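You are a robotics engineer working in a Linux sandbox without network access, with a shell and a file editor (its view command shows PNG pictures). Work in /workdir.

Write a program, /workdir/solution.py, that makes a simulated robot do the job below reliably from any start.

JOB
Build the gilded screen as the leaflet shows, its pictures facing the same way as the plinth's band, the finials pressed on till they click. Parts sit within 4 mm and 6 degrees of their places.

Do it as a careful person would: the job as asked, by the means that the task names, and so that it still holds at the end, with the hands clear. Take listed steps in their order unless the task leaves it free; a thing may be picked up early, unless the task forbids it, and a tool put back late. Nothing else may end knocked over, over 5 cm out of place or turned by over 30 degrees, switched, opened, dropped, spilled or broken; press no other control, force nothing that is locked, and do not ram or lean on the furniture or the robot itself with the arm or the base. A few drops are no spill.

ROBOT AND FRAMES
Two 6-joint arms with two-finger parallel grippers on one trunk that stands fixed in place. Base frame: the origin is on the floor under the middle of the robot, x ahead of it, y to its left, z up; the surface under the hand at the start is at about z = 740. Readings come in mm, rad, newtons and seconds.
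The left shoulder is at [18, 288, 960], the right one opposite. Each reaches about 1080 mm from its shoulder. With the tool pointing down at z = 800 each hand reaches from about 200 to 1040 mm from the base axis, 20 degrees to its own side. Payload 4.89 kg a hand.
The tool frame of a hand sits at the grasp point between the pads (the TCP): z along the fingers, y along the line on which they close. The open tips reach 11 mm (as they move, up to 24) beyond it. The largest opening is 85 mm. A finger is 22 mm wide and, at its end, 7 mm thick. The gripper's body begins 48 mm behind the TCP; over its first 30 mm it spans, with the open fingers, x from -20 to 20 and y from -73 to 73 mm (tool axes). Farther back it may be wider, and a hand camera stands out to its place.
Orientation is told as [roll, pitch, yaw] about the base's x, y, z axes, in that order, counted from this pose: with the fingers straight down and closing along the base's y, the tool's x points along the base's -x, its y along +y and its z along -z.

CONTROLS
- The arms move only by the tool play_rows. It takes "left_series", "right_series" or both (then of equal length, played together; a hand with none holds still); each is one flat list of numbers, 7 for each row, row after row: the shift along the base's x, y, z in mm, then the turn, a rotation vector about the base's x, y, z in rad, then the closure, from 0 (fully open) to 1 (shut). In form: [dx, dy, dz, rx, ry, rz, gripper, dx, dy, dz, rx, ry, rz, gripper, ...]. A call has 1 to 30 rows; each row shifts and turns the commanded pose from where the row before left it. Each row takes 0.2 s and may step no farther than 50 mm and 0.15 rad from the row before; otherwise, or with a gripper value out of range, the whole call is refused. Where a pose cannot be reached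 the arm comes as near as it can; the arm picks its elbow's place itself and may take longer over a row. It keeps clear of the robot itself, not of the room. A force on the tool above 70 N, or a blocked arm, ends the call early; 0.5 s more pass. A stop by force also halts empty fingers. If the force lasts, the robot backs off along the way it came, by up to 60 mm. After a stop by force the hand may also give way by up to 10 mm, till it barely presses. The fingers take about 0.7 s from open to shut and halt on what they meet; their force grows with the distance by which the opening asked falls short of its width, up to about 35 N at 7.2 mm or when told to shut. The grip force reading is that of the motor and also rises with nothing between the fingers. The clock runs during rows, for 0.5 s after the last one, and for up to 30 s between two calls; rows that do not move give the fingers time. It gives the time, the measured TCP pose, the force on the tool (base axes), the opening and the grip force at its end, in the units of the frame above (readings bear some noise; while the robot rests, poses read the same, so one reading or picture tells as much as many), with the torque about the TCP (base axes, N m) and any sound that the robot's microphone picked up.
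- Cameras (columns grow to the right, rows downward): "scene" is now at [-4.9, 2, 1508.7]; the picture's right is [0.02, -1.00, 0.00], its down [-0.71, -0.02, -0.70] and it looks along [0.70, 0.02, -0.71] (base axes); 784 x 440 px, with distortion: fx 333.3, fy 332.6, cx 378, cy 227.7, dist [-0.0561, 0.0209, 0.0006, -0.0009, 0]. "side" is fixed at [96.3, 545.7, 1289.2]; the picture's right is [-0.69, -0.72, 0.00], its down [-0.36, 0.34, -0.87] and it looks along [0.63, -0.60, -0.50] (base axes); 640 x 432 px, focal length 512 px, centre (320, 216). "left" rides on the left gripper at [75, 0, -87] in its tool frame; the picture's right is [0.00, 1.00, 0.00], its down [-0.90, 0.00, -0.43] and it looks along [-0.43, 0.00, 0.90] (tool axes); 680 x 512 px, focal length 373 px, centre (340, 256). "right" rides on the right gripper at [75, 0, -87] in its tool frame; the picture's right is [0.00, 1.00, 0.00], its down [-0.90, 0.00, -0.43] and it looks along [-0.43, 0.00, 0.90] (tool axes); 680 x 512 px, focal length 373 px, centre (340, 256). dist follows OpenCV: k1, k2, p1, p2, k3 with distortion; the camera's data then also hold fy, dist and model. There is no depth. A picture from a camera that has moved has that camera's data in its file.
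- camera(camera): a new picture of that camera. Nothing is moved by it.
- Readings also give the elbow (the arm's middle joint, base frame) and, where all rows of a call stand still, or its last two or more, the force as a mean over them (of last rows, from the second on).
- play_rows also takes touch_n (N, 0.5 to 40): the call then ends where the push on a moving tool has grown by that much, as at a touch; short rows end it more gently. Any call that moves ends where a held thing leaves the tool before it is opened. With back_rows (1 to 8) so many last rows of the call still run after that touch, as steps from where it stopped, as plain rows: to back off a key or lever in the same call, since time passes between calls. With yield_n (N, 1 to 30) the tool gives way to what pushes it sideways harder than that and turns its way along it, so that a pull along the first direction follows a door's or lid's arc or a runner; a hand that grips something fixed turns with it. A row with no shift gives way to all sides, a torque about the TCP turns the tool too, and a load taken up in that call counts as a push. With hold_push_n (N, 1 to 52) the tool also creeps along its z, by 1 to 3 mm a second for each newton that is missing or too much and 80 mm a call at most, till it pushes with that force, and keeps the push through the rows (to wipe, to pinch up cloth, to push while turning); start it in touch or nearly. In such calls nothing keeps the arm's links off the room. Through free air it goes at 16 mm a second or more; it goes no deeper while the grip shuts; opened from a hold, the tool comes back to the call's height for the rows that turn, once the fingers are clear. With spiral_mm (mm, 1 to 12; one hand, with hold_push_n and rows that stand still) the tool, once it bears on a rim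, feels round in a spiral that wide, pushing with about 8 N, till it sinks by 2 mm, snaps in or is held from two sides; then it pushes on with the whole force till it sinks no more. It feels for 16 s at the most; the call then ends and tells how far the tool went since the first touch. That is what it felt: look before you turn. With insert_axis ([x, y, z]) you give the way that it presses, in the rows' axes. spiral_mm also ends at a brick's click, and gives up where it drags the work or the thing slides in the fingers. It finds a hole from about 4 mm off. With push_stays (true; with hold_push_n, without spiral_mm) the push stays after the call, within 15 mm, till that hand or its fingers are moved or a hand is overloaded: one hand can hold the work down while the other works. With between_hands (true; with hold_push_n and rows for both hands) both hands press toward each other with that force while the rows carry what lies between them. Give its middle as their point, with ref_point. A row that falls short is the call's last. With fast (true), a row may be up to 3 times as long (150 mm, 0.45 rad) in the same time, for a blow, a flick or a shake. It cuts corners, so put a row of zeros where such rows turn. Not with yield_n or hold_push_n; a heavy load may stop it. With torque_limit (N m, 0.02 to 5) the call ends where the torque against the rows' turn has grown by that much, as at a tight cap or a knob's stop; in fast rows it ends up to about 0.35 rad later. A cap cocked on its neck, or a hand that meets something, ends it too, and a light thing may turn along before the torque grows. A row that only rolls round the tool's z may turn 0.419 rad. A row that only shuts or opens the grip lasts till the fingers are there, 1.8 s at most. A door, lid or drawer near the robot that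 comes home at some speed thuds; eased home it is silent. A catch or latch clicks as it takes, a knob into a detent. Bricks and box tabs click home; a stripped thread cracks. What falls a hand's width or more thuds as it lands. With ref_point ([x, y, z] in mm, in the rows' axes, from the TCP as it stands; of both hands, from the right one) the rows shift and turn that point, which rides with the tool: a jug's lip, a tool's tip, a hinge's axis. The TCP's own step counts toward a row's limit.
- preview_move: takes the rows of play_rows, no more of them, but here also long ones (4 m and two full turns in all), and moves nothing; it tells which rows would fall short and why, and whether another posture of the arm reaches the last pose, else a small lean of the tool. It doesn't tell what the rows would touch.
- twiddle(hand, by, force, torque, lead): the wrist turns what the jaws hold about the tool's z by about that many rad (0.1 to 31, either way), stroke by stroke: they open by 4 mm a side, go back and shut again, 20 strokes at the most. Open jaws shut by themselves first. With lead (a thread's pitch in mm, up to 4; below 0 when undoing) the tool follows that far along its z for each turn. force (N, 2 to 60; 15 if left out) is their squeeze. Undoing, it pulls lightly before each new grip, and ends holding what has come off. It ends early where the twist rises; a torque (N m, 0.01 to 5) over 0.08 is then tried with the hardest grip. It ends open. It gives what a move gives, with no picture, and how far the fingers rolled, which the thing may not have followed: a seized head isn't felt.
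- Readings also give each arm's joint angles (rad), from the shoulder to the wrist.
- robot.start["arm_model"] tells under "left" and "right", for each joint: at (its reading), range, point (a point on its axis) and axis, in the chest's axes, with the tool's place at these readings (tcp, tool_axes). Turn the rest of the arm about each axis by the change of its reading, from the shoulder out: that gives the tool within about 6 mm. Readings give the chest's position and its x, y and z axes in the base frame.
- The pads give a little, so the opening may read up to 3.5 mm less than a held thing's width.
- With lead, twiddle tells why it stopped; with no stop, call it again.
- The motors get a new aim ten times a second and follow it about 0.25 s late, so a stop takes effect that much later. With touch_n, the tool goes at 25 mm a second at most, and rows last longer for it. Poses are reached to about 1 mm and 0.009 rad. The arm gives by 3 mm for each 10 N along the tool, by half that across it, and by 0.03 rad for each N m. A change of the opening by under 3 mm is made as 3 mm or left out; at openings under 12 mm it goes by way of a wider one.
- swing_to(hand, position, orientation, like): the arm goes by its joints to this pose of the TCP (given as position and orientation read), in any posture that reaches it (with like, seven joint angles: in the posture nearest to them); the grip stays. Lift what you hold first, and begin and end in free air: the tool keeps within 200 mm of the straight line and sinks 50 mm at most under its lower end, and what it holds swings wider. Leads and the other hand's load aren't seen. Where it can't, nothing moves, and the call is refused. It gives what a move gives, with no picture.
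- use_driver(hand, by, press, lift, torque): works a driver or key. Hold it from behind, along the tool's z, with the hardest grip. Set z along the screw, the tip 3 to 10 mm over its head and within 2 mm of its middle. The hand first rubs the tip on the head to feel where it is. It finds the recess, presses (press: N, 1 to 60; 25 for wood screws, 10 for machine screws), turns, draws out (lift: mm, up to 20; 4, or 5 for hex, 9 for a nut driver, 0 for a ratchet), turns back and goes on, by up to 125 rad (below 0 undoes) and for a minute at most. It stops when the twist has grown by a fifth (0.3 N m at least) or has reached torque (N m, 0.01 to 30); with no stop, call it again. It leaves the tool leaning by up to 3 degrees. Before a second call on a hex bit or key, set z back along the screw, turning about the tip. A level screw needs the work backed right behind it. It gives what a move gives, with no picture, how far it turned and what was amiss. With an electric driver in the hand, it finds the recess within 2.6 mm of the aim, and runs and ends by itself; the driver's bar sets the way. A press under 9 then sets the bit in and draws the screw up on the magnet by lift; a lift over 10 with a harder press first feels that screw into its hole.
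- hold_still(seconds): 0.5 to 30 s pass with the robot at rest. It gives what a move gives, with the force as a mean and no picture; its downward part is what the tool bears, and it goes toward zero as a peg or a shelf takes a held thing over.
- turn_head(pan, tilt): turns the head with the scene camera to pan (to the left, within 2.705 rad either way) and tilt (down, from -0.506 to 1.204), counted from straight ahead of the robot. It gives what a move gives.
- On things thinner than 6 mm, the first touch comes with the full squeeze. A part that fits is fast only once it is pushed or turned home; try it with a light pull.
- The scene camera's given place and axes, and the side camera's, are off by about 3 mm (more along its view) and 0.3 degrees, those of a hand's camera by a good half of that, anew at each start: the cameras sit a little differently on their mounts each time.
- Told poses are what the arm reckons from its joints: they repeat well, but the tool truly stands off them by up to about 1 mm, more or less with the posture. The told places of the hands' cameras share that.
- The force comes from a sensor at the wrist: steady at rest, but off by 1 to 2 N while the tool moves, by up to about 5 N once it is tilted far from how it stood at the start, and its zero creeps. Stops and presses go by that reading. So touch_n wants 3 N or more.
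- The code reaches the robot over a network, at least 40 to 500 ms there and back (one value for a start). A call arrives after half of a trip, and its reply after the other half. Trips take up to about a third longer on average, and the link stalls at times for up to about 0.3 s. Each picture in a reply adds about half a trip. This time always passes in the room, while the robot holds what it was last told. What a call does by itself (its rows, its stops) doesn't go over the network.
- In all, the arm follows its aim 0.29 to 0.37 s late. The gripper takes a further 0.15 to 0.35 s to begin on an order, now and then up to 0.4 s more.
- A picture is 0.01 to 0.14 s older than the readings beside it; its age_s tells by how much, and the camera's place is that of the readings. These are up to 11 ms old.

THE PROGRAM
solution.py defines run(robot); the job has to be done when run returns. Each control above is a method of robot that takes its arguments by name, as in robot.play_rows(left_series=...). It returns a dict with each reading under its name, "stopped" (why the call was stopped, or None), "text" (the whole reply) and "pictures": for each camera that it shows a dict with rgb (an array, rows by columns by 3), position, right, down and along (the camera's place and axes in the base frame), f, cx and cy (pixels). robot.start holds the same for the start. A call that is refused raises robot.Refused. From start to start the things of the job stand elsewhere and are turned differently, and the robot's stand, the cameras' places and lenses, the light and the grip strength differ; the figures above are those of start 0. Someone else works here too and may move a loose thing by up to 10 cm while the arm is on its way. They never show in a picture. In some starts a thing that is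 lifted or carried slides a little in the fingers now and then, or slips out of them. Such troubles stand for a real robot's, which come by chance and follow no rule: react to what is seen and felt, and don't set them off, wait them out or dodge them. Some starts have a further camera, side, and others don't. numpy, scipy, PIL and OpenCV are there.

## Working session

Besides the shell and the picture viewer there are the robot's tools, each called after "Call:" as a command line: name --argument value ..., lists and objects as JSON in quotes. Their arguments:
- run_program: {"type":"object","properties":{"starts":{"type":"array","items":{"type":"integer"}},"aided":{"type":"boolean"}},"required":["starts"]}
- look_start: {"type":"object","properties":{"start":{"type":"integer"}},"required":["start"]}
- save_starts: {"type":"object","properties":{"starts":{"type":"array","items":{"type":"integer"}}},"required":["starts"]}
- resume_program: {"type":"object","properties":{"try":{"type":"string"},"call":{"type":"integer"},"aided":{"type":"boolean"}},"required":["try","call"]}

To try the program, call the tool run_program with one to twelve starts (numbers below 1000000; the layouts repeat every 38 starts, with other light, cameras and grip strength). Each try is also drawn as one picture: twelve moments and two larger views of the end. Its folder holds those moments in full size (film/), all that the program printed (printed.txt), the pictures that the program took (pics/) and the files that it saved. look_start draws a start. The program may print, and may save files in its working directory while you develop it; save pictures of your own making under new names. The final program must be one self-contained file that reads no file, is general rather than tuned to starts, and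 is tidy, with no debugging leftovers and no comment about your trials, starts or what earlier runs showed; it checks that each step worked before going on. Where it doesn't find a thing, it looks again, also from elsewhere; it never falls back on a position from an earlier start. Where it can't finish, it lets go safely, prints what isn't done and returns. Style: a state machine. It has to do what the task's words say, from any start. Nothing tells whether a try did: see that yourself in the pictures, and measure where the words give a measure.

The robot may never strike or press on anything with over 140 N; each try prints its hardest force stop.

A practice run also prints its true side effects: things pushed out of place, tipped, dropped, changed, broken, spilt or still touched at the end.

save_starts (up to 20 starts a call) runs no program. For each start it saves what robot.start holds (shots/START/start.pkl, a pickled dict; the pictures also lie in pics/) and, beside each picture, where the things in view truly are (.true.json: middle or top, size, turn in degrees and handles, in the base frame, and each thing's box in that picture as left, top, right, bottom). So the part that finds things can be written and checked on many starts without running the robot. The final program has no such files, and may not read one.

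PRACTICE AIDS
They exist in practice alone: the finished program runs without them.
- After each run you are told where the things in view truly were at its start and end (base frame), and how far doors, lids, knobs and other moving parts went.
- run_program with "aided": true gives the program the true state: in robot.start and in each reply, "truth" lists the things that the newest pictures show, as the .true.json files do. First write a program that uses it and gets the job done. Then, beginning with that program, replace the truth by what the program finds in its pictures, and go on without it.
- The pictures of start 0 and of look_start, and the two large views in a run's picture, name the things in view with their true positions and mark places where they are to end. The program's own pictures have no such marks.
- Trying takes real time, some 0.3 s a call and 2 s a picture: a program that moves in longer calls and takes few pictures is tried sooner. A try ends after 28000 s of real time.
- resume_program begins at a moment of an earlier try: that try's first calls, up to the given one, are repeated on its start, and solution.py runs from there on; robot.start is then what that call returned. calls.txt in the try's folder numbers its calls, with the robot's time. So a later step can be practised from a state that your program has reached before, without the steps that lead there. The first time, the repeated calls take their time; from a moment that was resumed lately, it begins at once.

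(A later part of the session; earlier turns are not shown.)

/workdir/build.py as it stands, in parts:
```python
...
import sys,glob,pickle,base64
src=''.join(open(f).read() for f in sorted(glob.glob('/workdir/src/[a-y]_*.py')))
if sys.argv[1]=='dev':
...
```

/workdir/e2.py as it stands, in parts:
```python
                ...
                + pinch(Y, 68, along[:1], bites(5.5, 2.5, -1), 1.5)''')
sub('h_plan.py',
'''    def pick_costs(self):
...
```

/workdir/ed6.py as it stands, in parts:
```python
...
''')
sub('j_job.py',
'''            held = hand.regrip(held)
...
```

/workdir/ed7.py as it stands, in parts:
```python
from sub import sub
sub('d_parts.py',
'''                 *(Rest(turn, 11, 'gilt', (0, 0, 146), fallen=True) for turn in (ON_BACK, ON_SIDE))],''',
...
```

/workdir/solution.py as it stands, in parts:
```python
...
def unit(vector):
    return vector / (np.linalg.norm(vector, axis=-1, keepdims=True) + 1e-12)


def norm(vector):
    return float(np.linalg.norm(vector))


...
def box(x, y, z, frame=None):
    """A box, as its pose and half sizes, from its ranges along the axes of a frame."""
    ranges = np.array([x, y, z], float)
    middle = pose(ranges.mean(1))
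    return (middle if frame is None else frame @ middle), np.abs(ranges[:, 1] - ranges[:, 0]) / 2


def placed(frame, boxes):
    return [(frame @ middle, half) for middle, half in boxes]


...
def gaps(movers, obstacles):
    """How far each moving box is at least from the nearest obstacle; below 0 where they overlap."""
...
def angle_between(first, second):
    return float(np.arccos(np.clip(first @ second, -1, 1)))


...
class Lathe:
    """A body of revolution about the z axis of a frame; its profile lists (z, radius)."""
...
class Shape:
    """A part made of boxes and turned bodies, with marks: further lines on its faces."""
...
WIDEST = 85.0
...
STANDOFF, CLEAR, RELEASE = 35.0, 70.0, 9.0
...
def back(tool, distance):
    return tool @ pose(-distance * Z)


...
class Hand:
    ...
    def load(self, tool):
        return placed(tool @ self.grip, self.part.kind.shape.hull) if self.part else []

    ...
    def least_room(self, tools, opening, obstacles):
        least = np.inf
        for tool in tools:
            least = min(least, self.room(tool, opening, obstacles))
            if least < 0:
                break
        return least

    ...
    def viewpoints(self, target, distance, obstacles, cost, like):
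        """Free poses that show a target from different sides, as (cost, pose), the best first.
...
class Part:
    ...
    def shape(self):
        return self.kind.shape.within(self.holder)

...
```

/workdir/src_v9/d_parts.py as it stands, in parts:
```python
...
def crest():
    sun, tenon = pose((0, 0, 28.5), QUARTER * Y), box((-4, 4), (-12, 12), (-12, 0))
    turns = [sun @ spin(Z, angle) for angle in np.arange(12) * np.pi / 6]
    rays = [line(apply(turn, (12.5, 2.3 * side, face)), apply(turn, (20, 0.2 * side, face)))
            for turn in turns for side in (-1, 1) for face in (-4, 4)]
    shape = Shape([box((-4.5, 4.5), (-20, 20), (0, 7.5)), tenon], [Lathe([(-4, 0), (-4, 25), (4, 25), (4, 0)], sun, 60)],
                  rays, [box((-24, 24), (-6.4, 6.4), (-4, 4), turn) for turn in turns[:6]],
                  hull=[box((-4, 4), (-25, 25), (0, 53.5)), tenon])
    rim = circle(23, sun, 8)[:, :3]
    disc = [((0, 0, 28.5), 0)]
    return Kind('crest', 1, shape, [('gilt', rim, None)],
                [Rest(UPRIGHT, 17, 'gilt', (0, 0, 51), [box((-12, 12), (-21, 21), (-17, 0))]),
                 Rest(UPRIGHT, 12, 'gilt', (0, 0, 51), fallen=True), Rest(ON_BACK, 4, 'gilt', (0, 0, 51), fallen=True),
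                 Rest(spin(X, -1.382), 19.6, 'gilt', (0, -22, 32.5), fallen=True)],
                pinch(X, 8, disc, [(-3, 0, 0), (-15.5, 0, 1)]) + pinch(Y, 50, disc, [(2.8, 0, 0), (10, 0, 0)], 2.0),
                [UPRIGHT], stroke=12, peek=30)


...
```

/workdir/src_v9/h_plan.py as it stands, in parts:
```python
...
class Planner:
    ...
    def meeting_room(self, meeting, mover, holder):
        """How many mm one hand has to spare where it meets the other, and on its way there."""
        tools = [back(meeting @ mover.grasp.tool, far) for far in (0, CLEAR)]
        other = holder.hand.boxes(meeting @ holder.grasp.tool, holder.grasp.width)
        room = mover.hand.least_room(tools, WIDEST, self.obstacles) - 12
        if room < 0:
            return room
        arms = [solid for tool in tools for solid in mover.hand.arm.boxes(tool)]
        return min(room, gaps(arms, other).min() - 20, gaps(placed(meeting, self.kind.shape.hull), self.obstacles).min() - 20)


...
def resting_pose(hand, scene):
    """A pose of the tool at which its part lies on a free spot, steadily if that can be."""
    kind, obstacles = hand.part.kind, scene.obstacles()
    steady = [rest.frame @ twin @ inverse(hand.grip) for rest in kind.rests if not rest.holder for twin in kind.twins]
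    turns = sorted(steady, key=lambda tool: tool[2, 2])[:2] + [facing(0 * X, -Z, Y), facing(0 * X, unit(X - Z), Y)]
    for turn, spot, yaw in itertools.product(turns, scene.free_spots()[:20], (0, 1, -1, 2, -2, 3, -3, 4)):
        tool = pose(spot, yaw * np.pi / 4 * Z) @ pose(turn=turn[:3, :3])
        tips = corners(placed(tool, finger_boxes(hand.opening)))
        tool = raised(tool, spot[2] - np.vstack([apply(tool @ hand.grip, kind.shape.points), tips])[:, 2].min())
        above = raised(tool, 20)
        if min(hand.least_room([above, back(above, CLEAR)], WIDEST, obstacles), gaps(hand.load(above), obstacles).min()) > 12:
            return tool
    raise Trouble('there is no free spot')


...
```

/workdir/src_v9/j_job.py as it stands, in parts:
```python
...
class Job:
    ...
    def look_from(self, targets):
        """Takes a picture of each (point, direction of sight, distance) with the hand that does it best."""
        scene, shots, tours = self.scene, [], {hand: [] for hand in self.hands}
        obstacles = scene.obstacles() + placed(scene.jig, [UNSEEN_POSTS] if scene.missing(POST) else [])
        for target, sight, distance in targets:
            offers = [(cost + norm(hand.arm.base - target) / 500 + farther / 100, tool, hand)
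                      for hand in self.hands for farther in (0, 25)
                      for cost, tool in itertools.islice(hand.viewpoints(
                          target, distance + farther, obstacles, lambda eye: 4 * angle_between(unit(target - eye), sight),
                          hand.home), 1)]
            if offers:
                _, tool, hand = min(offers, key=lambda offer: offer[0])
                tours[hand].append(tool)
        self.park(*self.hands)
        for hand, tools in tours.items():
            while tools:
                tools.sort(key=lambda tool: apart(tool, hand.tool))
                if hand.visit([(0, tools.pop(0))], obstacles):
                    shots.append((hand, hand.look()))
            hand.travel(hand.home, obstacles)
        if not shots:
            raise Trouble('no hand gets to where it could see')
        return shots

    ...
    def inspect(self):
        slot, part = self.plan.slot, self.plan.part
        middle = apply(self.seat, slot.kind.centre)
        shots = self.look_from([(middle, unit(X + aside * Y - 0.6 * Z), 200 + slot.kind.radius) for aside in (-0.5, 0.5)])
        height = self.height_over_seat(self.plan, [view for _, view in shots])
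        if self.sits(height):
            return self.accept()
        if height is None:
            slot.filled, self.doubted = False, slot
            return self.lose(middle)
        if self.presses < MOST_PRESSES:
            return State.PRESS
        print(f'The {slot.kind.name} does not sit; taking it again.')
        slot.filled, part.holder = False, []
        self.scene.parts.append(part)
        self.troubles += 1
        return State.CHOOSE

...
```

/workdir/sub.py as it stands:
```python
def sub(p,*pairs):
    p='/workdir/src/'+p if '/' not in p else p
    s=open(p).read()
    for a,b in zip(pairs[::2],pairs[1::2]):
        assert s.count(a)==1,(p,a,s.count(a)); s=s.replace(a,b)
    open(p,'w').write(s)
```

```bash
cd /workdir && cat > /tmp/e.py <<'EOF'
from sub import sub
sub('d_parts.py','''    shape = Shape([box((-4.5, 4.5), (-20, 20), (0, 7.5)), tenon], [Lathe([(-4, 0), (-4, 25), (4, 25), (4, 0)], sun, 60)],
                  rays, [box''','''    shape = Shape([box((-4.5, 4.5), (-20, 20), (0, 7.5)), tenon],
                  [Lathe([(-4, 0), (-4, 25), (4, 25), (4, 0)], sun, 60)],
                  rays, [box''')
sub('h_plan.py','''        return min(room, gaps(arms, other).min() - 20, gaps(placed(meeting, self.kind.shape.hull), self.obstacles).min() - 20)
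''','''        load = placed(meeting, self.kind.shape.hull)
        return min(room, gaps(arms, other).min() - 20, gaps(load, self.obstacles).min() - 20)
''',
'''        if min(hand.least_room([above, back(above, CLEAR)], WIDEST, obstacles), gaps(hand.load(above), obstacles).min()) > 12:
''','''        if (hand.least_room([above, back(above, CLEAR)], WIDEST, obstacles) > 12
                and gaps(hand.load(above), obstacles).min() > 12):
''')
sub('j_job.py','''            offers = [(cost + norm(hand.arm.base - target) / 500 + farther / 100, tool, hand)
                      for hand in self.hands for farther in (0, 25)
                      for cost, tool in itertools.islice(hand.viewpoints(
                          target, distance + farther, obstacles, lambda eye: 4 * angle_between(unit(target - eye), sight),
                          hand.home), 1)]
''','''            def askew(eye):
                return 4 * angle_between(unit(target - eye), sight)

            offers = [(cost + norm(hand.arm.base - target) / 500 + farther / 100, tool, hand)
                      for hand in self.hands for farther in (0, 25)
                      for cost, tool in itertools.islice(
                          hand.viewpoints(target, distance + farther, obstacles, askew, hand.home), 1)]
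''',
'''        shots = self.look_from([(middle, unit(X + aside * Y - 0.6 * Z), 200 + slot.kind.radius) for aside in (-0.5, 0.5)])
''','''        shots = self.look_from([(middle, unit(X + aside * Y - 0.6 * Z), 200 + slot.kind.radius)
                                for aside in (-0.5, 0.5)])
''')
EOF
PYTHONPATH=. python /tmp/e.py; python - <<'EOF'
import re,glob
for f in sorted(glob.glob('/workdir/src/[a-y]_*.py')):
    s=open(f).read()
    s2=s.rstrip('\n')+'\n'
    s2=re.sub(r'\A\n{3,}','\n\n',s2)
    if s2!=s: open(f,'w').write(s2); print('fixed',f)
EOF
python build.py final && python - <<'EOF'
import ast,re
s=open('/workdir/solution.py').read()
t=ast.parse(s)
names=[n.name for n in ast.walk(t) if isinstance(n,(ast.FunctionDef,ast.ClassDef))]+[x.id for n in t.body if isinstance(n,ast.Assign) for tg in n.targets for x in ast.walk(tg) if isinstance(x,ast.Name)]
for n in sorted(set(names)):
    if len(re.findall(r'\b'+n+r'\b',s,re.I))<2: print('unused',n)
print(len(s.splitlines()), [i for i,l in enumerate(s.splitlines()) if len(l)>120], len(re.findall(r'\n{4,}',s)))
EOF
python build.py dev
```

```text
fixed /workdir/src/a_head.py
fixed /workdir/src/b_geom.py
fixed /workdir/src/c_shape.py
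2438 [] 0
```

Call:
run_program --starts '[183,184,185,186,187,188,189,190,191,192,193,194]'

```text
start 183: the program ran to its end; ended at 2117 s after 751 calls; force stops 0; side effects: none; picture: runs/028_start183/film.png
truly, at the start (base frame, mm): grooved post middle [694.0, 415.0, 848.0], turned -90.0 degrees; grooved post middle [694.0, 360.0, 848.0], turned -90.0 degrees; grooved post middle [694.0, 305.0, 848.0], turned -90.0 degrees; grooved post middle [694.0, 250.0, 848.0], turned -90.0 degrees; short green panel middle [654.0, -290.0, 776.0], turned -90.0 degrees; gilded rail middle [532.0, 198.0, 760.0], turned -76.0 degrees; short green panel middle [599.0, -190.0, 776.0], turned -90.0 degrees; gilded rail middle [573.0, 435.0, 760.0], turned -41.0 degrees; short green panel middle [599.0, -290.0, 776.0], turned -90.0 degrees; gilded rail middle [554.0, 325.0, 760.0], turned -8.0 degrees; lily panel middle [709.0, -290.0, 792.0], turned -90.0 degrees; olive panel middle [654.0, -190.0, 792.0], turned -90.0 degrees; star panel middle [709.0, -190.0, 792.0], turned -90.0 degrees; top beam middle [477.0, -15.0, 761.0], turned -112.0 degrees; sun crest middle [539.0, -290.0, 789.0], turned -90.0 degrees; acorn finial middle [492.0, 452.0, 763.0], turned -93.0 degrees
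truly, at the end (base frame, mm): grooved post middle [614.0, 178.0, 852.0], turned -90.0 degrees; grooved post middle [614.0, 96.0, 852.0], turned -90.0 degrees; grooved post middle [614.0, -68.0, 852.0], turned -90.0 degrees; grooved post middle [614.0, 14.0, 852.0], turned 89.0 degrees; short green panel middle [614.0, -28.0, 802.0], turned -90.0 degrees; gilded rail middle [613.0, 136.0, 830.0], turned -90.0 degrees; short green panel middle [614.0, 54.0, 802.0], turned -90.0 degrees; gilded rail middle [614.0, -27.0, 830.0], turned 90.0 degrees; short green panel middle [614.0, 138.0, 802.0], turned -89.0 degrees; gilded rail middle [614.0, 54.0, 830.0], turned -90.0 degrees; lily panel middle [614.0, 136.0, 874.0], turned -90.0 degrees; olive panel middle [614.0, 54.0, 874.0], turned -90.0 degrees; star panel middle [613.0, -27.0, 874.0], turned -90.0 degrees; top beam middle [614.0, 55.0, 921.0], turned 90.0 degrees; sun crest middle [614.0, 55.0, 951.0], turned -91.0 degrees; acorn finial middle [614.0, 14.0, 948.0], turned -153.0 degrees
built 19 calls 751 t 2117 real 3738 cpu 550 MB 318 INS:post

start 184: the program ran to its end; ended at 1516 s after 633 calls; force stops 0; side effects: none; picture: runs/028_start184/film.png
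truly, at the start (base frame, mm): grooved post middle [744.0, 315.0, 848.0], turned -90.0 degrees; grooved post middle [744.0, 260.0, 848.0], turned -90.0 degrees; grooved post middle [744.0, 205.0, 848.0], turned -90.0 degrees; grooved post middle [744.0, 150.0, 848.0], turned -90.0 degrees; short green panel middle [704.0, -390.0, 776.0], turned -90.0 degrees; gilded rail middle [843.0, 269.0, 748.0], turned -123.0 degrees; short green panel middle [649.0, -290.0, 776.0], turned -90.0 degrees; gilded rail middle [678.0, 166.0, 760.0], turned -43.0 degrees; short green panel middle [649.0, -390.0, 776.0], turned -90.0 degrees; gilded rail middle [615.0, 352.0, 760.0], turned 151.0 degrees; lily panel middle [759.0, -390.0, 792.0], turned -90.0 degrees; olive panel middle [704.0, -290.0, 792.0], turned -90.0 degrees; star panel middle [759.0, -290.0, 792.0], turned -90.0 degrees; top beam middle [525.0, -212.0, 761.0], turned 83.0 degrees; sun crest middle [589.0, -390.0, 789.0], turned -90.0 degrees; acorn finial middle [496.0, 185.0, 763.0], turned 12.0 degrees
truly, at the end (base frame, mm): grooved post middle [664.0, -86.0, 852.0], turned 90.0 degrees; grooved post middle [664.0, -168.0, 852.0], turned -90.0 degrees; grooved post middle [664.0, -4.0, 852.0], turned -90.0 degrees; grooved post middle [664.0, 78.0, 852.0], turned -90.0 degrees; short green panel middle [664.0, -45.0, 802.0], turned -90.0 degrees; gilded rail middle [664.0, -45.0, 830.0], turned 90.0 degrees; short green panel middle [663.0, -128.0, 802.0], turned -91.0 degrees; gilded rail middle [664.0, -126.0, 830.0], turned 90.0 degrees; short green panel middle [664.0, 37.0, 802.0], turned -90.0 degrees; gilded rail middle [664.0, 37.0, 830.0], turned -90.0 degrees; lily panel middle [664.0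, 37.0, 874.0], turned -90.0 degrees; olive panel middle [665.0, -46.0, 874.0], turned -90.0 degrees; star panel middle [664.0, -127.0, 874.0], turned -91.0 degrees; top beam middle [663.0, -45.0, 921.0], turned 90.0 degrees; sun crest middle [664.0, -45.0, 951.0], turned -89.0 degrees; acorn finial middle [664.0, -168.0, 948.0], turned 154.0 degrees
built 19 calls 633 t 1516 real 3035 cpu 360 MB 339

start 185: the program ran to its end; ended at 2200 s after 810 calls; force stops 0; side effects: none; picture: runs/028_start185/film.png
truly, at the start (base frame, mm): grooved post middle [744.0, 365.0, 848.0], turned -90.0 degrees; grooved post middle [744.0, 310.0, 848.0], turned -90.0 degrees; grooved post middle [744.0, 255.0, 848.0], turned -90.0 degrees; grooved post middle [744.0, 200.0, 848.0], turned -90.0 degrees; short green panel middle [704.0, -340.0, 776.0], turned -90.0 degrees; gilded rail middle [830.0, 296.0, 748.0], turned -154.0 degrees; short green panel middle [649.0, -240.0, 776.0], turned -90.0 degrees; gilded rail middle [588.0, 344.0, 760.0], turned -176.0 degrees; short green panel middle [649.0, -340.0, 776.0], turned -90.0 degrees; gilded rail middle [608.0, 197.0, 760.0], turned -155.0 degrees; lily panel middle [759.0, -340.0, 792.0], turned -90.0 degrees; olive panel middle [704.0, -240.0, 792.0], turned -90.0 degrees; star panel middle [759.0, -240.0, 792.0], turned -90.0 degrees; top beam middle [509.0, -57.0, 761.0], turned 79.0 degrees; sun crest middle [589.0, -340.0, 789.0], turned -90.0 degrees; acorn finial middle [467.0, 383.0, 750.0], turned 113.0 degrees
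truly, at the end (base frame, mm): grooved post middle [664.0, -118.0, 852.0], turned -89.0 degrees; grooved post middle [664.0, 46.0, 852.0], turned -90.0 degrees; grooved post middle [664.0, 128.0, 852.0], turned -90.0 degrees; grooved post middle [664.0, -36.0, 852.0], turned -90.0 degrees; short green panel middle [664.0, -76.0, 802.0], turned -90.0 degrees; gilded rail middle [664.0, 6.0, 830.0], turned 90.0 degrees; short green panel middle [664.0, 5.0, 802.0], turned -90.0 degrees; gilded rail middle [664.0, -77.0, 830.0], turned -90.0 degrees; short green panel middle [664.0, 88.0, 802.0], turned -91.0 degrees; gilded rail middle [663.0, 88.0, 830.0], turned -90.0 degrees; lily panel middle [663.0, 86.0, 874.0], turned -90.0 degrees; olive panel middle [663.0, 6.0, 874.0], turned -90.0 degrees; star panel middle [663.0, -77.0, 874.0], turned -90.0 degrees; top beam middle [663.0, 6.0, 921.0], turned -90.0 degrees; sun crest middle [663.0, 6.0, 951.0], turned -90.0 degrees; acorn finial middle [664.0, -36.0, 948.0], turned 152.0 degrees
built 19 calls 810 t 2200 real 3859 cpu 545 MB 342

start 186: the program ran to its end; ended at 1971 s after 715 calls; force stops 0; side effects: none; picture: runs/028_start186/film.png
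truly, at the start (base frame, mm): grooved post middle [844.0, 365.0, 848.0], turned -90.0 degrees; grooved post middle [844.0, 310.0, 848.0], turned -90.0 degrees; grooved post middle [844.0, 255.0, 848.0], turned -90.0 degrees; grooved post middle [844.0, 200.0, 848.0], turned -90.0 degrees; short green panel middle [804.0, -340.0, 776.0], turned -90.0 degrees; gilded rail middle [848.0, 419.0, 755.0], turned 22.0 degrees; short green panel middle [749.0, -240.0, 776.0], turned -90.0 degrees; gilded rail middle [720.0, 251.0, 760.0], turned 119.0 degrees; short green panel middle [749.0, -340.0, 776.0], turned -90.0 degrees; gilded rail middle [718.0, 430.0, 748.0], turned 7.0 degrees; lily panel middle [859.0, -340.0, 792.0], turned -90.0 degrees; olive panel middle [804.0, -240.0, 792.0], turned -90.0 degrees; star panel middle [859.0, -240.0, 792.0], turned -90.0 degrees; top beam middle [629.0, -132.0, 761.0], turned 81.0 degrees; sun crest middle [689.0, -340.0, 789.0], turned -90.0 degrees; acorn finial middle [576.0, 191.0, 750.0], turned -173.0 degrees
truly, at the end (base frame, mm): grooved post middle [764.0, 47.0, 852.0], turned -89.0 degrees; grooved post middle [764.0, -36.0, 852.0], turned -90.0 degrees; grooved post middle [764.0, 128.0, 852.0], turned -90.0 degrees; grooved post middle [764.0, -118.0, 852.0], turned 91.0 degrees; short green panel middle [764.0, 6.0, 802.0], turned -90.0 degrees; gilded rail middle [764.0, 87.0, 830.0], turned 90.0 degrees; short green panel middle [763.0, -76.0, 802.0], turned -90.0 degrees; gilded rail middle [763.0, -76.0, 830.0], turned -90.0 degrees; short green panel middle [764.0, 88.0, 802.0], turned -89.0 degrees; gilded rail middle [764.0, 5.0, 830.0], turned 90.0 degrees; lily panel middle [763.0, 87.0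, 874.0], turned -90.0 degrees; olive panel middle [764.0, 6.0, 874.0], turned -90.0 degrees; star panel middle [763.0, -76.0, 874.0], turned -90.0 degrees; top beam middle [764.0, 5.0, 921.0], turned 90.0 degrees; sun crest middle [764.0, 5.0, 951.0], turned -89.0 degrees; acorn finial middle [764.0, 128.0, 948.0], turned -27.0 degrees
built 19 calls 715 t 1971 real 3769 cpu 662 MB 330

start 187: the program ran to its end; ended at 1570 s after 646 calls; force stops 0; side effects: none; picture: runs/028_start187/film.png
truly, at the start (base frame, mm): grooved post middle [694.0, 265.0, 848.0], turned -90.0 degrees; grooved post middle [694.0, 210.0, 848.0], turned -90.0 degrees; grooved post middle [694.0, 155.0, 848.0], turned -90.0 degrees; grooved post middle [694.0, 100.0, 848.0], turned -90.0 degrees; short green panel middle [654.0, -440.0, 776.0], turned -90.0 degrees; gilded rail middle [508.0, 102.0, 760.0], turned 170.0 degrees; short green panel middle [599.0, -340.0, 776.0], turned -90.0 degrees; gilded rail middle [617.0, 115.0, 760.0], turned 94.0 degrees; short green panel middle [599.0, -440.0, 776.0], turned -90.0 degrees; gilded rail middle [733.0, 321.0, 748.0], turned 166.0 degrees; lily panel middle [709.0, -440.0, 792.0], turned -90.0 degrees; olive panel middle [654.0, -340.0, 792.0], turned -90.0 degrees; star panel middle [709.0, -340.0, 792.0], turned -90.0 degrees; top beam middle [459.0, -362.0, 761.0], turned -107.0 degrees; sun crest middle [539.0, -440.0, 789.0], turned -90.0 degrees; acorn finial middle [536.0, -20.0, 762.0], turned 27.0 degrees
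truly, at the end (base frame, mm): grooved post middle [614.0, 29.0, 852.0], turned -90.0 degrees; grooved post middle [614.0, -54.0, 852.0], turned -89.0 degrees; grooved post middle [614.0, -136.0, 852.0], turned -90.0 degrees; grooved post middle [614.0, -217.0, 852.0], turned -90.0 degrees; short green panel middle [614.0, -176.0, 802.0], turned -90.0 degrees; gilded rail middle [614.0, -177.0, 830.0], turned -90.0 degrees; short green panel middle [614.0, -95.0, 802.0], turned -90.0 degrees; gilded rail middle [614.0, -95.0, 830.0], turned -90.0 degrees; short green panel middle [614.0, -13.0, 802.0], turned -90.0 degrees; gilded rail middle [614.0, -12.0, 830.0], turned 90.0 degrees; lily panel middle [613.0, -12.0, 874.0], turned -90.0 degrees; olive panel middle [615.0, -95.0, 874.0], turned -90.0 degrees; star panel middle [614.0, -176.0, 874.0], turned -90.0 degrees; top beam middle [614.0, -95.0, 921.0], turned 90.0 degrees; sun crest middle [614.0, -94.0, 951.0], turned -89.0 degrees; acorn finial middle [614.0, -54.0, 948.0], turned -149.0 degrees
built 19 calls 646 t 1570 real 3041 cpu 414 MB 337

start 188: the program ran to its end; ended at 1566 s after 628 calls; force stops 0; side effects: none; picture: runs/028_start188/film.png
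truly, at the start (base frame, mm): grooved post middle [644.0, 265.0, 848.0], turned -90.0 degrees; grooved post middle [644.0, 210.0, 848.0], turned -90.0 degrees; grooved post middle [644.0, 155.0, 848.0], turned -90.0 degrees; grooved post middle [644.0, 100.0, 848.0], turned -90.0 degrees; short green panel middle [604.0, -440.0, 776.0], turned -90.0 degrees; gilded rail middle [718.0, 299.0, 748.0], turned 124.0 degrees; short green panel middle [549.0, -340.0, 776.0], turned -90.0 degrees; gilded rail middle [733.0, 225.0, 748.0], turned -139.0 degrees; short green panel middle [549.0, -440.0, 776.0], turned -90.0 degrees; gilded rail middle [490.0, 171.0, 760.0], turned 83.0 degrees; lily panel middle [659.0, -440.0, 792.0], turned -90.0 degrees; olive panel middle [604.0, -340.0, 792.0], turned -90.0 degrees; star panel middle [659.0, -340.0, 792.0], turned -90.0 degrees; top beam middle [436.0, -26.0, 761.0], turned -93.0 degrees; sun crest middle [489.0, -440.0, 789.0], turned -90.0 degrees; acorn finial middle [423.0, 296.0, 763.0], turned -46.0 degrees
truly, at the end (base frame, mm): grooved post middle [564.0, -218.0, 852.0], turned -90.0 degrees; grooved post middle [564.0, -54.0, 852.0], turned 90.0 degrees; grooved post middle [564.0, -136.0, 852.0], turned -90.0 degrees; grooved post middle [564.0, 28.0, 852.0], turned 90.0 degrees; short green panel middle [564.0, -178.0, 802.0], turned -90.0 degrees; gilded rail middle [564.0, -13.0, 830.0], turned -90.0 degrees; short green panel middle [564.0, -95.0, 802.0], turned -90.0 degrees; gilded rail middle [564.0, -176.0, 830.0], turned 90.0 degrees; short green panel middle [564.0, -13.0, 802.0], turned -90.0 degrees; gilded rail middle [565.0, -94.0, 830.0], turned -89.0 degrees; lily panel middle [564.0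, -12.0, 874.0], turned -90.0 degrees; olive panel middle [564.0, -95.0, 874.0], turned -90.0 degrees; star panel middle [565.0, -178.0, 874.0], turned -90.0 degrees; top beam middle [565.0, -95.0, 921.0], turned 90.0 degrees; sun crest middle [565.0, -95.0, 951.0], turned -90.0 degrees; acorn finial middle [564.0, -136.0, 948.0], turned -167.0 degrees
built 19 calls 628 t 1566 real 3045 cpu 388 MB 341

start 189: the program ran to its end; ended at 1824 s after 689 calls; force stops 0; side effects: none; picture: runs/028_start189/film.png
truly, at the start (base frame, mm): grooved post middle [744.0, 415.0, 848.0], turned -90.0 degrees; grooved post middle [744.0, 360.0, 848.0], turned -90.0 degrees; grooved post middle [744.0, 305.0, 848.0], turned -90.0 degrees; grooved post middle [744.0, 250.0, 848.0], turned -90.0 degrees; short green panel middle [704.0, -290.0, 776.0], turned -90.0 degrees; gilded rail middle [600.0, 483.0, 749.0], turned -1.0 degrees; short green panel middle [649.0, -190.0, 776.0], turned -90.0 degrees; gilded rail middle [831.0, 354.0, 748.0], turned -162.0 degrees; short green panel middle [649.0, -290.0, 776.0], turned -90.0 degrees; gilded rail middle [563.0, 371.0, 760.0], turned -83.0 degrees; lily panel middle [759.0, -290.0, 792.0], turned -90.0 degrees; olive panel middle [704.0, -190.0, 792.0], turned -90.0 degrees; star panel middle [759.0, -190.0, 792.0], turned -90.0 degrees; top beam middle [537.0, 55.0, 761.0], turned -90.0 degrees; sun crest middle [589.0, -290.0, 789.0], turned -90.0 degrees; acorn finial middle [747.0, 167.0, 763.0], turned -115.0 degrees
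truly, at the end (base frame, mm): grooved post middle [664.0, 96.0, 852.0], turned -90.0 degrees; grooved post middle [664.0, 14.0, 852.0], turned -90.0 degrees; grooved post middle [664.0, 178.0, 852.0], turned -90.0 degrees; grooved post middle [664.0, -68.0, 852.0], turned -90.0 degrees; short green panel middle [664.0, -28.0, 802.0], turned -90.0 degrees; gilded rail middle [664.0, 137.0, 830.0], turned 90.0 degrees; short green panel middle [664.0, 56.0, 802.0], turned -90.0 degrees; gilded rail middle [664.0, -27.0, 830.0], turned -90.0 degrees; short green panel middle [664.0, 137.0, 802.0], turned -91.0 degrees; gilded rail middle [664.0, 54.0, 830.0], turned -90.0 degrees; lily panel middle [664.0, 136.0, 874.0], turned -90.0 degrees; olive panel middle [664.0, 54.0, 874.0], turned -90.0 degrees; star panel middle [663.0, -28.0, 874.0], turned -90.0 degrees; top beam middle [663.0, 55.0, 921.0], turned 90.0 degrees; sun crest middle [663.0, 55.0, 951.0], turned -92.0 degrees; acorn finial middle [664.0, 96.0, 948.0], turned -158.0 degrees
built 19 calls 689 t 1824 real 3236 cpu 407 MB 338

start 190: the program ran to its end; ended at 1426 s after 610 calls; force stops 0; side effects: none; picture: runs/028_start190/film.png
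truly, at the start (base frame, mm): grooved post middle [794.0, 315.0, 848.0], turned -90.0 degrees; grooved post middle [794.0, 260.0, 848.0], turned -90.0 degrees; grooved post middle [794.0, 205.0, 848.0], turned -90.0 degrees; grooved post middle [794.0, 150.0, 848.0], turned -90.0 degrees; short green panel middle [754.0, -390.0, 776.0], turned -90.0 degrees; gilded rail middle [657.0, 160.0, 760.0], turned -162.0 degrees; short green panel middle [699.0, -290.0, 776.0], turned -90.0 degrees; gilded rail middle [659.0, 238.0, 760.0], turned 178.0 degrees; short green panel middle [699.0, -390.0, 776.0], turned -90.0 degrees; gilded rail middle [728.0, 163.0, 760.0], turned -87.0 degrees; lily panel middle [809.0, -390.0, 792.0], turned -90.0 degrees; olive panel middle [754.0, -290.0, 792.0], turned -90.0 degrees; star panel middle [809.0, -290.0, 792.0], turned -90.0 degrees; top beam middle [568.0, -164.0, 761.0], turned -97.0 degrees; sun crest middle [639.0, -390.0, 789.0], turned -90.0 degrees; acorn finial middle [558.0, 330.0, 763.0], turned 111.0 degrees
truly, at the end (base frame, mm): grooved post middle [714.0, -168.0, 852.0], turned -91.0 degrees; grooved post middle [714.0, -86.0, 852.0], turned -90.0 degrees; grooved post middle [714.0, 78.0, 852.0], turned -90.0 degrees; grooved post middle [714.0, -4.0, 852.0], turned -90.0 degrees; short green panel middle [714.0, -127.0, 802.0], turned -90.0 degrees; gilded rail middle [714.0, -127.0, 830.0], turned -90.0 degrees; short green panel middle [714.0, -45.0, 802.0], turned -90.0 degrees; gilded rail middle [714.0, 37.0, 830.0], turned -90.0 degrees; short green panel middle [715.0, 37.0, 802.0], turned -90.0 degrees; gilded rail middle [714.0, -45.0, 830.0], turned 90.0 degrees; lily panel middle [714.0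, 38.0, 874.0], turned -90.0 degrees; olive panel middle [714.0, -46.0, 874.0], turned -90.0 degrees; star panel middle [715.0, -126.0, 874.0], turned -90.0 degrees; top beam middle [714.0, -45.0, 921.0], turned 90.0 degrees; sun crest middle [714.0, -45.0, 951.0], turned -91.0 degrees; acorn finial middle [713.0, -168.0, 948.0], turned 148.0 degrees
built 19 calls 610 t 1426 real 2720 cpu 327 MB 332

start 191: the program ran to its end; ended at 1799 s after 726 calls; force stops 0; side effects: none; picture: runs/028_start191/film.png
truly, at the start (base frame, mm): grooved post middle [794.0, 315.0, 848.0], turned -90.0 degrees; grooved post middle [794.0, 260.0, 848.0], turned -90.0 degrees; grooved post middle [794.0, 205.0, 848.0], turned -90.0 degrees; grooved post middle [794.0, 150.0, 848.0], turned -90.0 degrees; short green panel middle [754.0, -390.0, 776.0], turned -90.0 degrees; gilded rail middle [705.0, 368.0, 756.0], turned 134.0 degrees; short green panel middle [699.0, -290.0, 776.0], turned -90.0 degrees; gilded rail middle [882.0, 316.0, 748.0], turned 13.0 degrees; short green panel middle [699.0, -390.0, 776.0], turned -90.0 degrees; gilded rail middle [646.0, 230.0, 760.0], turned -42.0 degrees; lily panel middle [809.0, -390.0, 792.0], turned -90.0 degrees; olive panel middle [754.0, -290.0, 792.0], turned -90.0 degrees; star panel middle [809.0, -290.0, 792.0], turned -90.0 degrees; top beam middle [585.0, -79.0, 761.0], turned 91.0 degrees; sun crest middle [639.0, -390.0, 789.0], turned -90.0 degrees; acorn finial middle [522.0, 190.0, 750.0], turned 143.0 degrees
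truly, at the end (base frame, mm): grooved post middle [714.0, -4.0, 852.0], turned -90.0 degrees; grooved post middle [714.0, -86.0, 852.0], turned -90.0 degrees; grooved post middle [714.0, 79.0, 852.0], turned -90.0 degrees; grooved post middle [714.0, -168.0, 852.0], turned 90.0 degrees; short green panel middle [714.0, 37.0, 802.0], turned -90.0 degrees; gilded rail middle [714.0, 37.0, 830.0], turned -90.0 degrees; short green panel middle [714.0, -127.0, 802.0], turned -90.0 degrees; gilded rail middle [714.0, -45.0, 830.0], turned -90.0 degrees; short green panel middle [714.0, -44.0, 802.0], turned -90.0 degrees; gilded rail middle [714.0, -128.0, 830.0], turned 90.0 degrees; lily panel middle [713.0, 38.0, 874.0], turned -90.0 degrees; olive panel middle [714.0, -44.0, 874.0], turned -90.0 degrees; star panel middle [714.0, -127.0, 874.0], turned -90.0 degrees; top beam middle [713.0, -44.0, 921.0], turned 90.0 degrees; sun crest middle [713.0, -44.0, 951.0], turned -90.0 degrees; acorn finial middle [714.0, 79.0, 948.0], turned 168.0 degrees
built 19 calls 726 t 1799 real 3330 cpu 455 MB 327 ALI:post ALI:post ALI:post SET:post CAR:gree CAR:beam GRA:fini

start 192: the program ran to its end; ended at 1712 s after 640 calls; force stops 0; side effects: none; picture: runs/028_start192/film.png
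truly, at the start (base frame, mm): grooved post middle [844.0, 415.0, 848.0], turned -90.0 degrees; grooved post middle [844.0, 360.0, 848.0], turned -90.0 degrees; grooved post middle [844.0, 305.0, 848.0], turned -90.0 degrees; grooved post middle [844.0, 250.0, 848.0], turned -90.0 degrees; short green panel middle [804.0, -290.0, 776.0], turned -90.0 degrees; gilded rail middle [710.0, 306.0, 760.0], turned 137.0 degrees; short green panel middle [749.0, -190.0, 776.0], turned -90.0 degrees; gilded rail middle [676.0, 228.0, 760.0], turned 179.0 degrees; short green panel middle [749.0, -290.0, 776.0], turned -90.0 degrees; gilded rail middle [751.0, 466.0, 748.0], turned -180.0 degrees; lily panel middle [859.0, -290.0, 792.0], turned -90.0 degrees; olive panel middle [804.0, -190.0, 792.0], turned -90.0 degrees; star panel middle [859.0, -190.0, 792.0], turned -90.0 degrees; top beam middle [604.0, -10.0, 761.0], turned 86.0 degrees; sun crest middle [689.0, -290.0, 789.0], turned -90.0 degrees; acorn finial middle [575.0, 300.0, 750.0], turned 80.0 degrees
truly, at the end (base frame, mm): grooved post middle [764.0, 96.0, 852.0], turned -89.0 degrees; grooved post middle [764.0, 178.0, 852.0], turned -90.0 degrees; grooved post middle [764.0, 14.0, 852.0], turned -91.0 degrees; grooved post middle [764.0, -68.0, 852.0], turned 91.0 degrees; short green panel middle [764.0, -26.0, 802.0], turned -89.0 degrees; gilded rail middle [764.0, -28.0, 830.0], turned -90.0 degrees; short green panel middle [763.0, 137.0, 802.0], turned -90.0 degrees; gilded rail middle [764.0, 56.0, 830.0], turned -90.0 degrees; short green panel middle [764.0, 55.0, 802.0], turned -90.0 degrees; gilded rail middle [764.0, 136.0, 830.0], turned 90.0 degrees; lily panel middle [763.0,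 138.0, 874.0], turned -90.0 degrees; olive panel middle [764.0, 55.0, 874.0], turned -90.0 degrees; star panel middle [764.0, -27.0, 874.0], turned -90.0 degrees; top beam middle [764.0, 55.0, 921.0], turned -90.0 degrees; sun crest middle [764.0, 55.0, 951.0], turned -91.0 degrees; acorn finial middle [764.0, 96.0, 948.0], turned 62.0 degrees
built 19 calls 640 t 1712 real 3303 cpu 393 MB 333

start 193: the program ran to its end; ended at 1875 s after 657 calls; force stops 0; side effects: none; picture: runs/028_start193/film.png
truly, at the start (base frame, mm): grooved post middle [794.0, 265.0, 848.0], turned -90.0 degrees; grooved post middle [794.0, 210.0, 848.0], turned -90.0 degrees; grooved post middle [794.0, 155.0, 848.0], turned -90.0 degrees; grooved post middle [794.0, 100.0, 848.0], turned -90.0 degrees; short green panel middle [754.0, -440.0, 776.0], turned -90.0 degrees; gilded rail middle [621.0, 173.0, 760.0], turned 88.0 degrees; short green panel middle [699.0, -340.0, 776.0], turned -90.0 degrees; gilded rail middle [853.0, 157.0, 757.0], turned 47.0 degrees; short green panel middle [699.0, -440.0, 776.0], turned -90.0 degrees; gilded rail middle [890.0, 242.0, 748.0], turned -99.0 degrees; lily panel middle [809.0, -440.0, 792.0], turned -90.0 degrees; olive panel middle [754.0, -340.0, 792.0], turned -90.0 degrees; star panel middle [809.0, -340.0, 792.0], turned -90.0 degrees; top beam middle [587.0, -95.0, 761.0], turned -90.0 degrees; sun crest middle [639.0, -440.0, 789.0], turned -90.0 degrees; acorn finial middle [578.0, 177.0, 762.0], turned -34.0 degrees
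truly, at the end (base frame, mm): grooved post middle [714.0, 28.0, 852.0], turned -90.0 degrees; grooved post middle [714.0, -54.0, 852.0], turned -90.0 degrees; grooved post middle [714.0, -136.0, 852.0], turned 91.0 degrees; grooved post middle [714.0, -218.0, 852.0], turned -91.0 degrees; short green panel middle [714.0, -177.0, 802.0], turned -90.0 degrees; gilded rail middle [714.0, -176.0, 830.0], turned -90.0 degrees; short green panel middle [714.0, -94.0, 802.0], turned -90.0 degrees; gilded rail middle [713.0, -14.0, 830.0], turned -90.0 degrees; short green panel middle [714.0, -13.0, 802.0], turned -90.0 degrees; gilded rail middle [714.0, -94.0, 830.0], turned 90.0 degrees; lily panel middle [714.0, -13.0, 874.0], turned -90.0 degrees; olive panel middle [713.0, -95.0, 874.0], turned -90.0 degrees; star panel middle [714.0, -177.0, 874.0], turned -90.0 degrees; top beam middle [713.0, -94.0, 921.0], turned -90.0 degrees; sun crest middle [713.0, -95.0, 951.0], turned -91.0 degrees; acorn finial middle [714.0, -136.0, 948.0], turned -154.0 degrees
built 19 calls 657 t 1875 real 3386 cpu 395 MB 334

start 194: the program ran to its end; ended at 1492 s after 616 calls; force stops 0; side effects: none; picture: runs/028_start194/film.png
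truly, at the start (base frame, mm): grooved post middle [794.0, 365.0, 848.0], turned -90.0 degrees; grooved post middle [794.0, 310.0, 848.0], turned -90.0 degrees; grooved post middle [794.0, 255.0, 848.0], turned -90.0 degrees; grooved post middle [794.0, 200.0, 848.0], turned -90.0 degrees; short green panel middle [754.0, -340.0, 776.0], turned -90.0 degrees; gilded rail middle [696.0, 382.0, 760.0], turned -54.0 degrees; short green panel middle [699.0, -240.0, 776.0], turned -90.0 degrees; gilded rail middle [650.0, 308.0, 760.0], turned -149.0 degrees; short green panel middle [699.0, -340.0, 776.0], turned -90.0 degrees; gilded rail middle [871.0, 305.0, 748.0], turned 129.0 degrees; lily panel middle [809.0, -340.0, 792.0], turned -90.0 degrees; olive panel middle [754.0, -240.0, 792.0], turned -90.0 degrees; star panel middle [809.0, -240.0, 792.0], turned -90.0 degrees; top beam middle [530.0, -43.0, 757.0], turned -97.0 degrees; sun crest middle [639.0, -340.0, 789.0], turned -90.0 degrees; acorn finial middle [580.0, 178.0, 763.0], turned 137.0 degrees
truly, at the end (base frame, mm): grooved post middle [714.0, -36.0, 852.0], turned -90.0 degrees; grooved post middle [714.0, -118.0, 852.0], turned -89.0 degrees; grooved post middle [714.0, 46.0, 852.0], turned -90.0 degrees; grooved post middle [714.0, 128.0, 852.0], turned -90.0 degrees; short green panel middle [714.0, -77.0, 802.0], turned -90.0 degrees; gilded rail middle [714.0, -76.0, 830.0], turned 90.0 degrees; short green panel middle [713.0, 6.0, 802.0], turned -90.0 degrees; gilded rail middle [713.0, 6.0, 830.0], turned 90.0 degrees; short green panel middle [714.0, 88.0, 802.0], turned -90.0 degrees; gilded rail middle [714.0, 88.0, 830.0], turned -90.0 degrees; lily panel middle [713.0,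 88.0, 874.0], turned -90.0 degrees; olive panel middle [713.0, 6.0, 874.0], turned -90.0 degrees; star panel middle [714.0, -76.0, 874.0], turned -90.0 degrees; top beam middle [714.0, 5.0, 921.0], turned 90.0 degrees; sun crest middle [714.0, 5.0, 951.0], turned -91.0 degrees; acorn finial middle [714.0, -36.0, 948.0], turned 152.0 degrees
built 19 calls 616 t 1492 real 2882 cpu 360 MB 327
```

```bash
cd /workdir; for d in runs/028_*; do echo "$d snaps: $(grep -c "snap'" $d/log.txt) pops: $(grep -c "pop" $d/log.txt) thud: $(grep -c "thud" $d/log.txt) press: $(grep -c '^PRESS' $d/log.txt) inspect: $(grep -c '^INSPECT' $d/log.txt) search: $(grep -c '^SEARCH' $d/log.txt) survey: $(grep -c '^SURVEY' $d/log.txt) setdown $(grep -c '^SET_DOWN' $d/log.txt)"; grep -h PRINT $d/log.txt | cut -c1-150; done; cat tr.sh; grep -h -m3 heard runs/028_start184/log.txt | cut -c1-250
```

```text
runs/028_start183 snaps: 4 pops: 0 thud: 0 press: 0 inspect: 0 search: 5 survey: 1 setdown 2
  PRINT While trying to lower the part by touch: the post stuck on its way down.
  PRINT Looking for the rail again.
  PRINT Looking for the rail again.
  PRINT Looking for the finial again.
  PRINT Looking for the finial again.
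  PRINT Looking for the finial again.
  PRINT The screen is built.
runs/028_start184 snaps: 4 pops: 0 thud: 0 press: 0 inspect: 0 search: 0 survey: 1 setdown 0
  PRINT The screen is built.
runs/028_start185 snaps: 4 pops: 0 thud: 0 press: 0 inspect: 0 search: 3 survey: 3 setdown 1
  PRINT Looking for the finial again.
  PRINT Looking for the finial again.
  PRINT Looking for the finial again.
  PRINT The screen is built.
runs/028_start186 snaps: 4 pops: 0 thud: 0 press: 0 inspect: 0 search: 5 survey: 1 setdown 4
  PRINT Looking for the rail again.
  PRINT Looking for the rail again.
  PRINT Looking for the finial again.
  PRINT Looking for the finial again.
  PRINT Looking for the finial again.
  PRINT The screen is built.
runs/028_start187 snaps: 4 pops: 0 thud: 0 press: 0 inspect: 0 search: 1 survey: 1 setdown 1
  PRINT Looking for the rail again.
  PRINT The screen is built.
runs/028_start188 snaps: 4 pops: 0 thud: 0 press: 0 inspect: 0 search: 0 survey: 1 setdown 0
  PRINT The screen is built.
runs/028_start189 snaps: 4 pops: 0 thud: 0 press: 0 inspect: 0 search: 1 survey: 2 setdown 1
  PRINT Looking for the finial again.
  PRINT The screen is built.
runs/028_start190 snaps: 4 pops: 0 thud: 0 press: 0 inspect: 0 search: 0 survey: 1 setdown 0
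  PRINT The screen is built.
runs/028_start191 snaps: 4 pops: 0 thud: 1 press: 0 inspect: 1 search: 2 survey: 1 setdown 1
  PRINT While trying to line the part up by sight: the post is not to be seen in the fingers.
  PRINT While trying to line the part up by sight: the post is not to be seen in the fingers.
  PRINT While trying to line the part up by sight: the post is not to be seen in the fingers.
  PRINT While trying to lay the part down on a free spot: the post slipped out of the left hand.
  PRINT Looking for the post again.
  PRINT While trying to bring the part over its slot: the green panel slipped out of the right hand.
  PRINT While trying to bring the part over its slot: the beam slipped out of the left hand.
  PRINT Looking for the beam again.
  PRINT While trying to take the part and lift it: the fingers met something beside the finial.
  PRINT The screen is built.
runs/028_start192 snaps: 4 pops: 0 thud: 0 press: 0 inspect: 0 search: 2 survey: 1 setdown 2
  PRINT Looking for the rail again.
  PRINT Looking for the finial again.
  PRINT The screen is built.
runs/028_start193 snaps: 4 pops: 0 thud: 0 press: 0 inspect: 0 search: 1 survey: 1 setdown 1
  PRINT Looking for the finial again.
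  PRINT The screen is built.
runs/028_start194 snaps: 4 pops: 0 thud: 0 press: 0 inspect: 0 search: 0 survey: 1 setdown 0
  PRINT The screen is built.
#!/bin/bash
# tr.sh RUN [before] [after] [max]: the log round the first troubles
d=$(ls -d /workdir/runs/$1 | tail -1); grep -v "PRINT While\|  paint" $d/log.txt | grep -m${4:-1} -B${2:-14} -A${3:-6} "TROUBLE" | cut -c1-${5:-190}
   #494 l 16 rows [0.0 0.0 -14.0] {'touch_n': 20} -> [649.9 -168.1 959.8] F [-2.1 -4.1 -0.3] w 20.5 stopped in row 16 (left hand): touch {'heard': 'snap'}
   #525 l 16 rows [0.0 0.0 -14.0] {'touch_n': 20} -> [647.1 -86.9 952.3] F [-3.0 -5.5 -0.2] w 20.7 stopped in row 14 (left hand): touch {'heard': 'snap'}
   #556 l 16 rows [0.0 0.0 -14.0] {'touch_n': 20} -> [646.0 -3.4 954.7] F [-2.0 -4.3 0.2] w 20.7 stopped in row 15 (left hand): touch {'heard': 'snap'}
```

```bash
cd /workdir && ./tr.sh 028_start191 14 3 1 190; echo; ./tr.sh 028_start183 14 40 1 190
```

```text
   #56 l 2 rows [0.0 0.0 -1.0]  -> [795.4 327.5 943.5] F [-0.1 -0.4 0.0] w 44.4  
   #57 l 13 rows [0.0 -9.0 -34.0] {'touch_n': 5} -> [795.9 317.4 910.1] F [0.3 -0.3 0.5] w 44.4  
   #58 l 2 rows [0.0 0.0 0.0]  -> [795.8 317.5 910.2] F [0.1 -0.3 0.5] w 22.0  
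   #59 l 7 rows [0.0 0.0 40.0]  -> [795.6 317.5 950.2] F [0.3 -0.7 -1.1] w 22.0  
CARRY call 59 t 128.3 real 437
   #60 l 2 rows [-28.0 0.0 28.0]  -> [767.2 317.9 977.9] F [0.4 -0.8 0.0] w 22.0  
   #61 l 14 rows [-53.0 -481.0 -34.0]  -> [714.2 -163.3 944.3] F [0.2 -1.0 0.4] w 22.0  
   #62 r 14 rows [185.0 438.0 -210.0]  -> [624.8 -152.3 888.8] F [-1.6 -0.2 -2.0] w 85.1  
   #63 r 2 rows [0.0 -1.0 -39.0]  -> [625.5 -153.0 849.7] F [-1.6 0.2 -1.0] w 85.1  
ALIGN call 63 t 138.7 real 462
   #64 camera {'camera': 'left'}
   #65 camera {'camera': 'right'}
  lock False [0.0 0.0 0.0]
  measure 2 q 0.27 off [-1.3 0.5 32.2 0.0 0.1 0.1] moved [-0.7 0.1 0.4 0.2 0.5 -0.1] anchor [0.0 -0.0] jig [715.6 -44.7 781.9 -0.1] 1s
  TROUBLE the post is not to be seen in the fingers
RECOVER call 65 t 138.7 real 466
   #66 l 2 rows [0.0 0.0 0.0]  -> [714.1 -162.9 944.1] F [0.6 -0.9 -0.2] w 22.0  
REPLAN call 66 t 141.4 real 473

   #60 r 10 rows [-94.0 250.0 -230.0]  -> [525.8 -52.9 849.3] F [0.7 0.7 1.9] w 85.2  
ALIGN call 60 t 153.7 real 468
   #61 camera {'camera': 'left'}
   #62 camera {'camera': 'right'}
  measure 2 q 0.61 off [0.3 0.8 31.4 -0.2 -0.3 -1.0] moved [-0.6 0.9 -0.8 0.2 -0.6 -1.0] anchor [0.0 0.0] jig [613.4 55.7 781.5 -0.1] 1s
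   #63 l 3 rows [1.0 -2.0 -7.0] {'touch_n': 8} -> [615.5 -68.7 937.4] F [0.5 -0.2 -0.1] w 22.1  
   #64 camera {'camera': 'left'}
   #65 camera {'camera': 'right'}
  measure 2 q 0.61 off [0.4 -0.4 24.6 0.6 0.2 -0.6] moved [0.1 -0.5 -0.3 0.1 0.1 -0.6] anchor [0.0 0.0] jig [613.0 55.6 781.5 -0.0] 1s
   #66 l 2 rows [1.0 3.0 -1.0] {'touch_n': 8} -> [616.7 -65.6 936.4] F [0.9 0.4 -0.8] w 22.1  
PROBE call 66 t 161.5 real 487
   #67 l 12 rows [0.0 0.0 -10.0] {'touch_n': 5} -> [616.8 -65.9 926.1] F [0.0 0.8 -0.3] w 22.1  
INSERT call 67 t 164.9 real 495
   #68 l 20 rows [0.0 0.0 -18.0] {'touch_n': 5} -> [616.6 -66.2 917.4] F [-0.3 -0.5 -1.6] w 22.1 stopped in row 13 (left hand): touch 
  TROUBLE the post stuck on its way down
RECOVER call 68 t 168.4 real 506
   #69 l 7 rows [0.0 0.0 28.0]  -> [616.5 -65.7 946.6] F [0.2 0.1 -1.0] w 22.1  
REPLAN call 69 t 170.8 real 511
  plan post -123.0 cost 1.79 sink 0 from [79.5 249.0 61.1] [('left', 22.1, None, [1.7, 0.4, 132.0], [-0.01, -0.01, -1.0])]
CARRY call 69 t 170.8 real 512
   #70 l 2 rows [-2.0 -1.0 -1.0]  -> [614.4 -66.9 945.7] F [1.0 0.3 -0.6] w 22.1  
   #71 r 2 rows [-2.0 0.0 0.0]  -> [524.0 -53.3 849.6] F [0.8 0.0 2.5] w 85.2  
ALIGN call 71 t 174.4 real 519
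   #72 camera {'camera': 'left'}
   #73 camera {'camera': 'right'}
  measure 2 q 0.6 off [-1.5 0.3 32.8 -0.1 0.5 0.4] moved [-0.4 -0.1 0.0 -0.2 0.3 0.5] anchor [0.0 0.0] jig [613.6 55.4 781.5 -0.1] 1s
   #74 l 4 rows [-1.0 1.0 -9.0] {'touch_n': 8} -> [613.2 -66.2 936.5] F [0.3 -0.2 -0.9] w 22.1  
   #75 l 2 rows [1.0 0.0 0.0] {'touch_n': 8} -> [614.5 -66.0 936.3] F [0.0 0.2 -1.3] w 22.1  
   #76 camera {'camera': 'left'}
   #77 camera {'camera': 'right'}
  measure 2 q 0.6 off [-0.1 -0.0 23.5 -0.6 -0.1 -0.4] moved [-0.4 -0.1 -0.3 -0.1 0.0 -0.3] anchor [0.0 0.0] jig [613.6 55.6 781.5 -0.1] 1s
PROBE call 77 t 180.2 real 538
   #78 l 12 rows [0.0 0.0 -10.0] {'touch_n': 5} -> [614.2 -66.1 927.0] F [0.9 -0.2 -0.2] w 22.1  
INSERT call 78 t 185.9 real 547
   #79 l 21 rows [0.0 0.0 -19.0] {'touch_n': 5} -> [614.4 -66.4 913.3] F [0.2 -0.5 0.9] w 22.1 stopped in row 19 (left hand): touch 
RELEASE call 79 t 190.5 real 559
   #80 l 2 rows [0.0 0.0 0.0]  -> [614.4 -66.4 913.3] F [0.0 -0.3 0.8] w 31.2  
   #81 l 17 rows [-0.0 0.8 72.0] {'touch_n': 8} -> [614.2 -64.5 984.9] F [0.8 -0.1 -1.2] w 31.2  
CHECK call 81 t 196.7 real 567
   #82 camera {'camera': 'left'}
   #83 camera {'camera': 'right'}
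  measure 2 q 0.59 off [-0.2 -0.1 0.5 -0.1 0.2 0.4] moved [-0.3 0.0 0.2 -0.1 0.2 0.4] anchor [0.0 0.0] jig [613.4 55.8 781.5 -0.1] 0s
CHOOSE call 83 t 196.7 real 571
  plan post -41.0 cost 1.81 sink 0 from [80.8 194.9 60.8] [('left', 22, 44, [0.0, 0.0, 130.9], [0.0, 0.0, -1.0])]
APPROACH call 83 t 196.7 real 572
   #84 r 11 rows [96.0 -286.0 230.0]  -> [620.2 -339.5 1079.4] F [1.2 1.1 1.5] w 85.2  
   #85 r 9 rows [-180.0 -250.0 21.0]  -> [439.9 -588.9 1100.3] F [1.7 0.7 1.8] w 85.2  
   #86 l 2 rows [0.0 0.0 0.0]  -> [614.2 -64.5 984.9] F [0.2 -0.2 -1.3] w 85.2  
   #87 l 21 rows [13.0 351.0 -59.0]  -> [626.6 286.6 926.2] F [1.2 -1.3 -3.2] w 85.2  
   #88 camera {'camera': 'left'}
  follow post True q 0.65 [1.6 0.9 1.0 0.0 0.0 -0.5]
   #89 l 2 rows [0.0 0.0 0.0]  -> [626.5 286.4 926.1] F [1.4 -1.2 -3.3] w 43.9  
   #90 l 3 rows [0.0 0.0 40.0]  -> [626.6 286.3 966.5] F [0.8 -1.0 -2.8] w 43.9  
   #91 l 11 rows [69.0 -35.0 18.0]  -> [695.8 251.5 983.7] F [0.1 0.1 -0.1] w 43.9  
   #92 l 3 rows [0.0 0.0 -40.0]  -> [695.8 251.5 944.3] F [0.3 -0.6 0.2] w 43.9  
```

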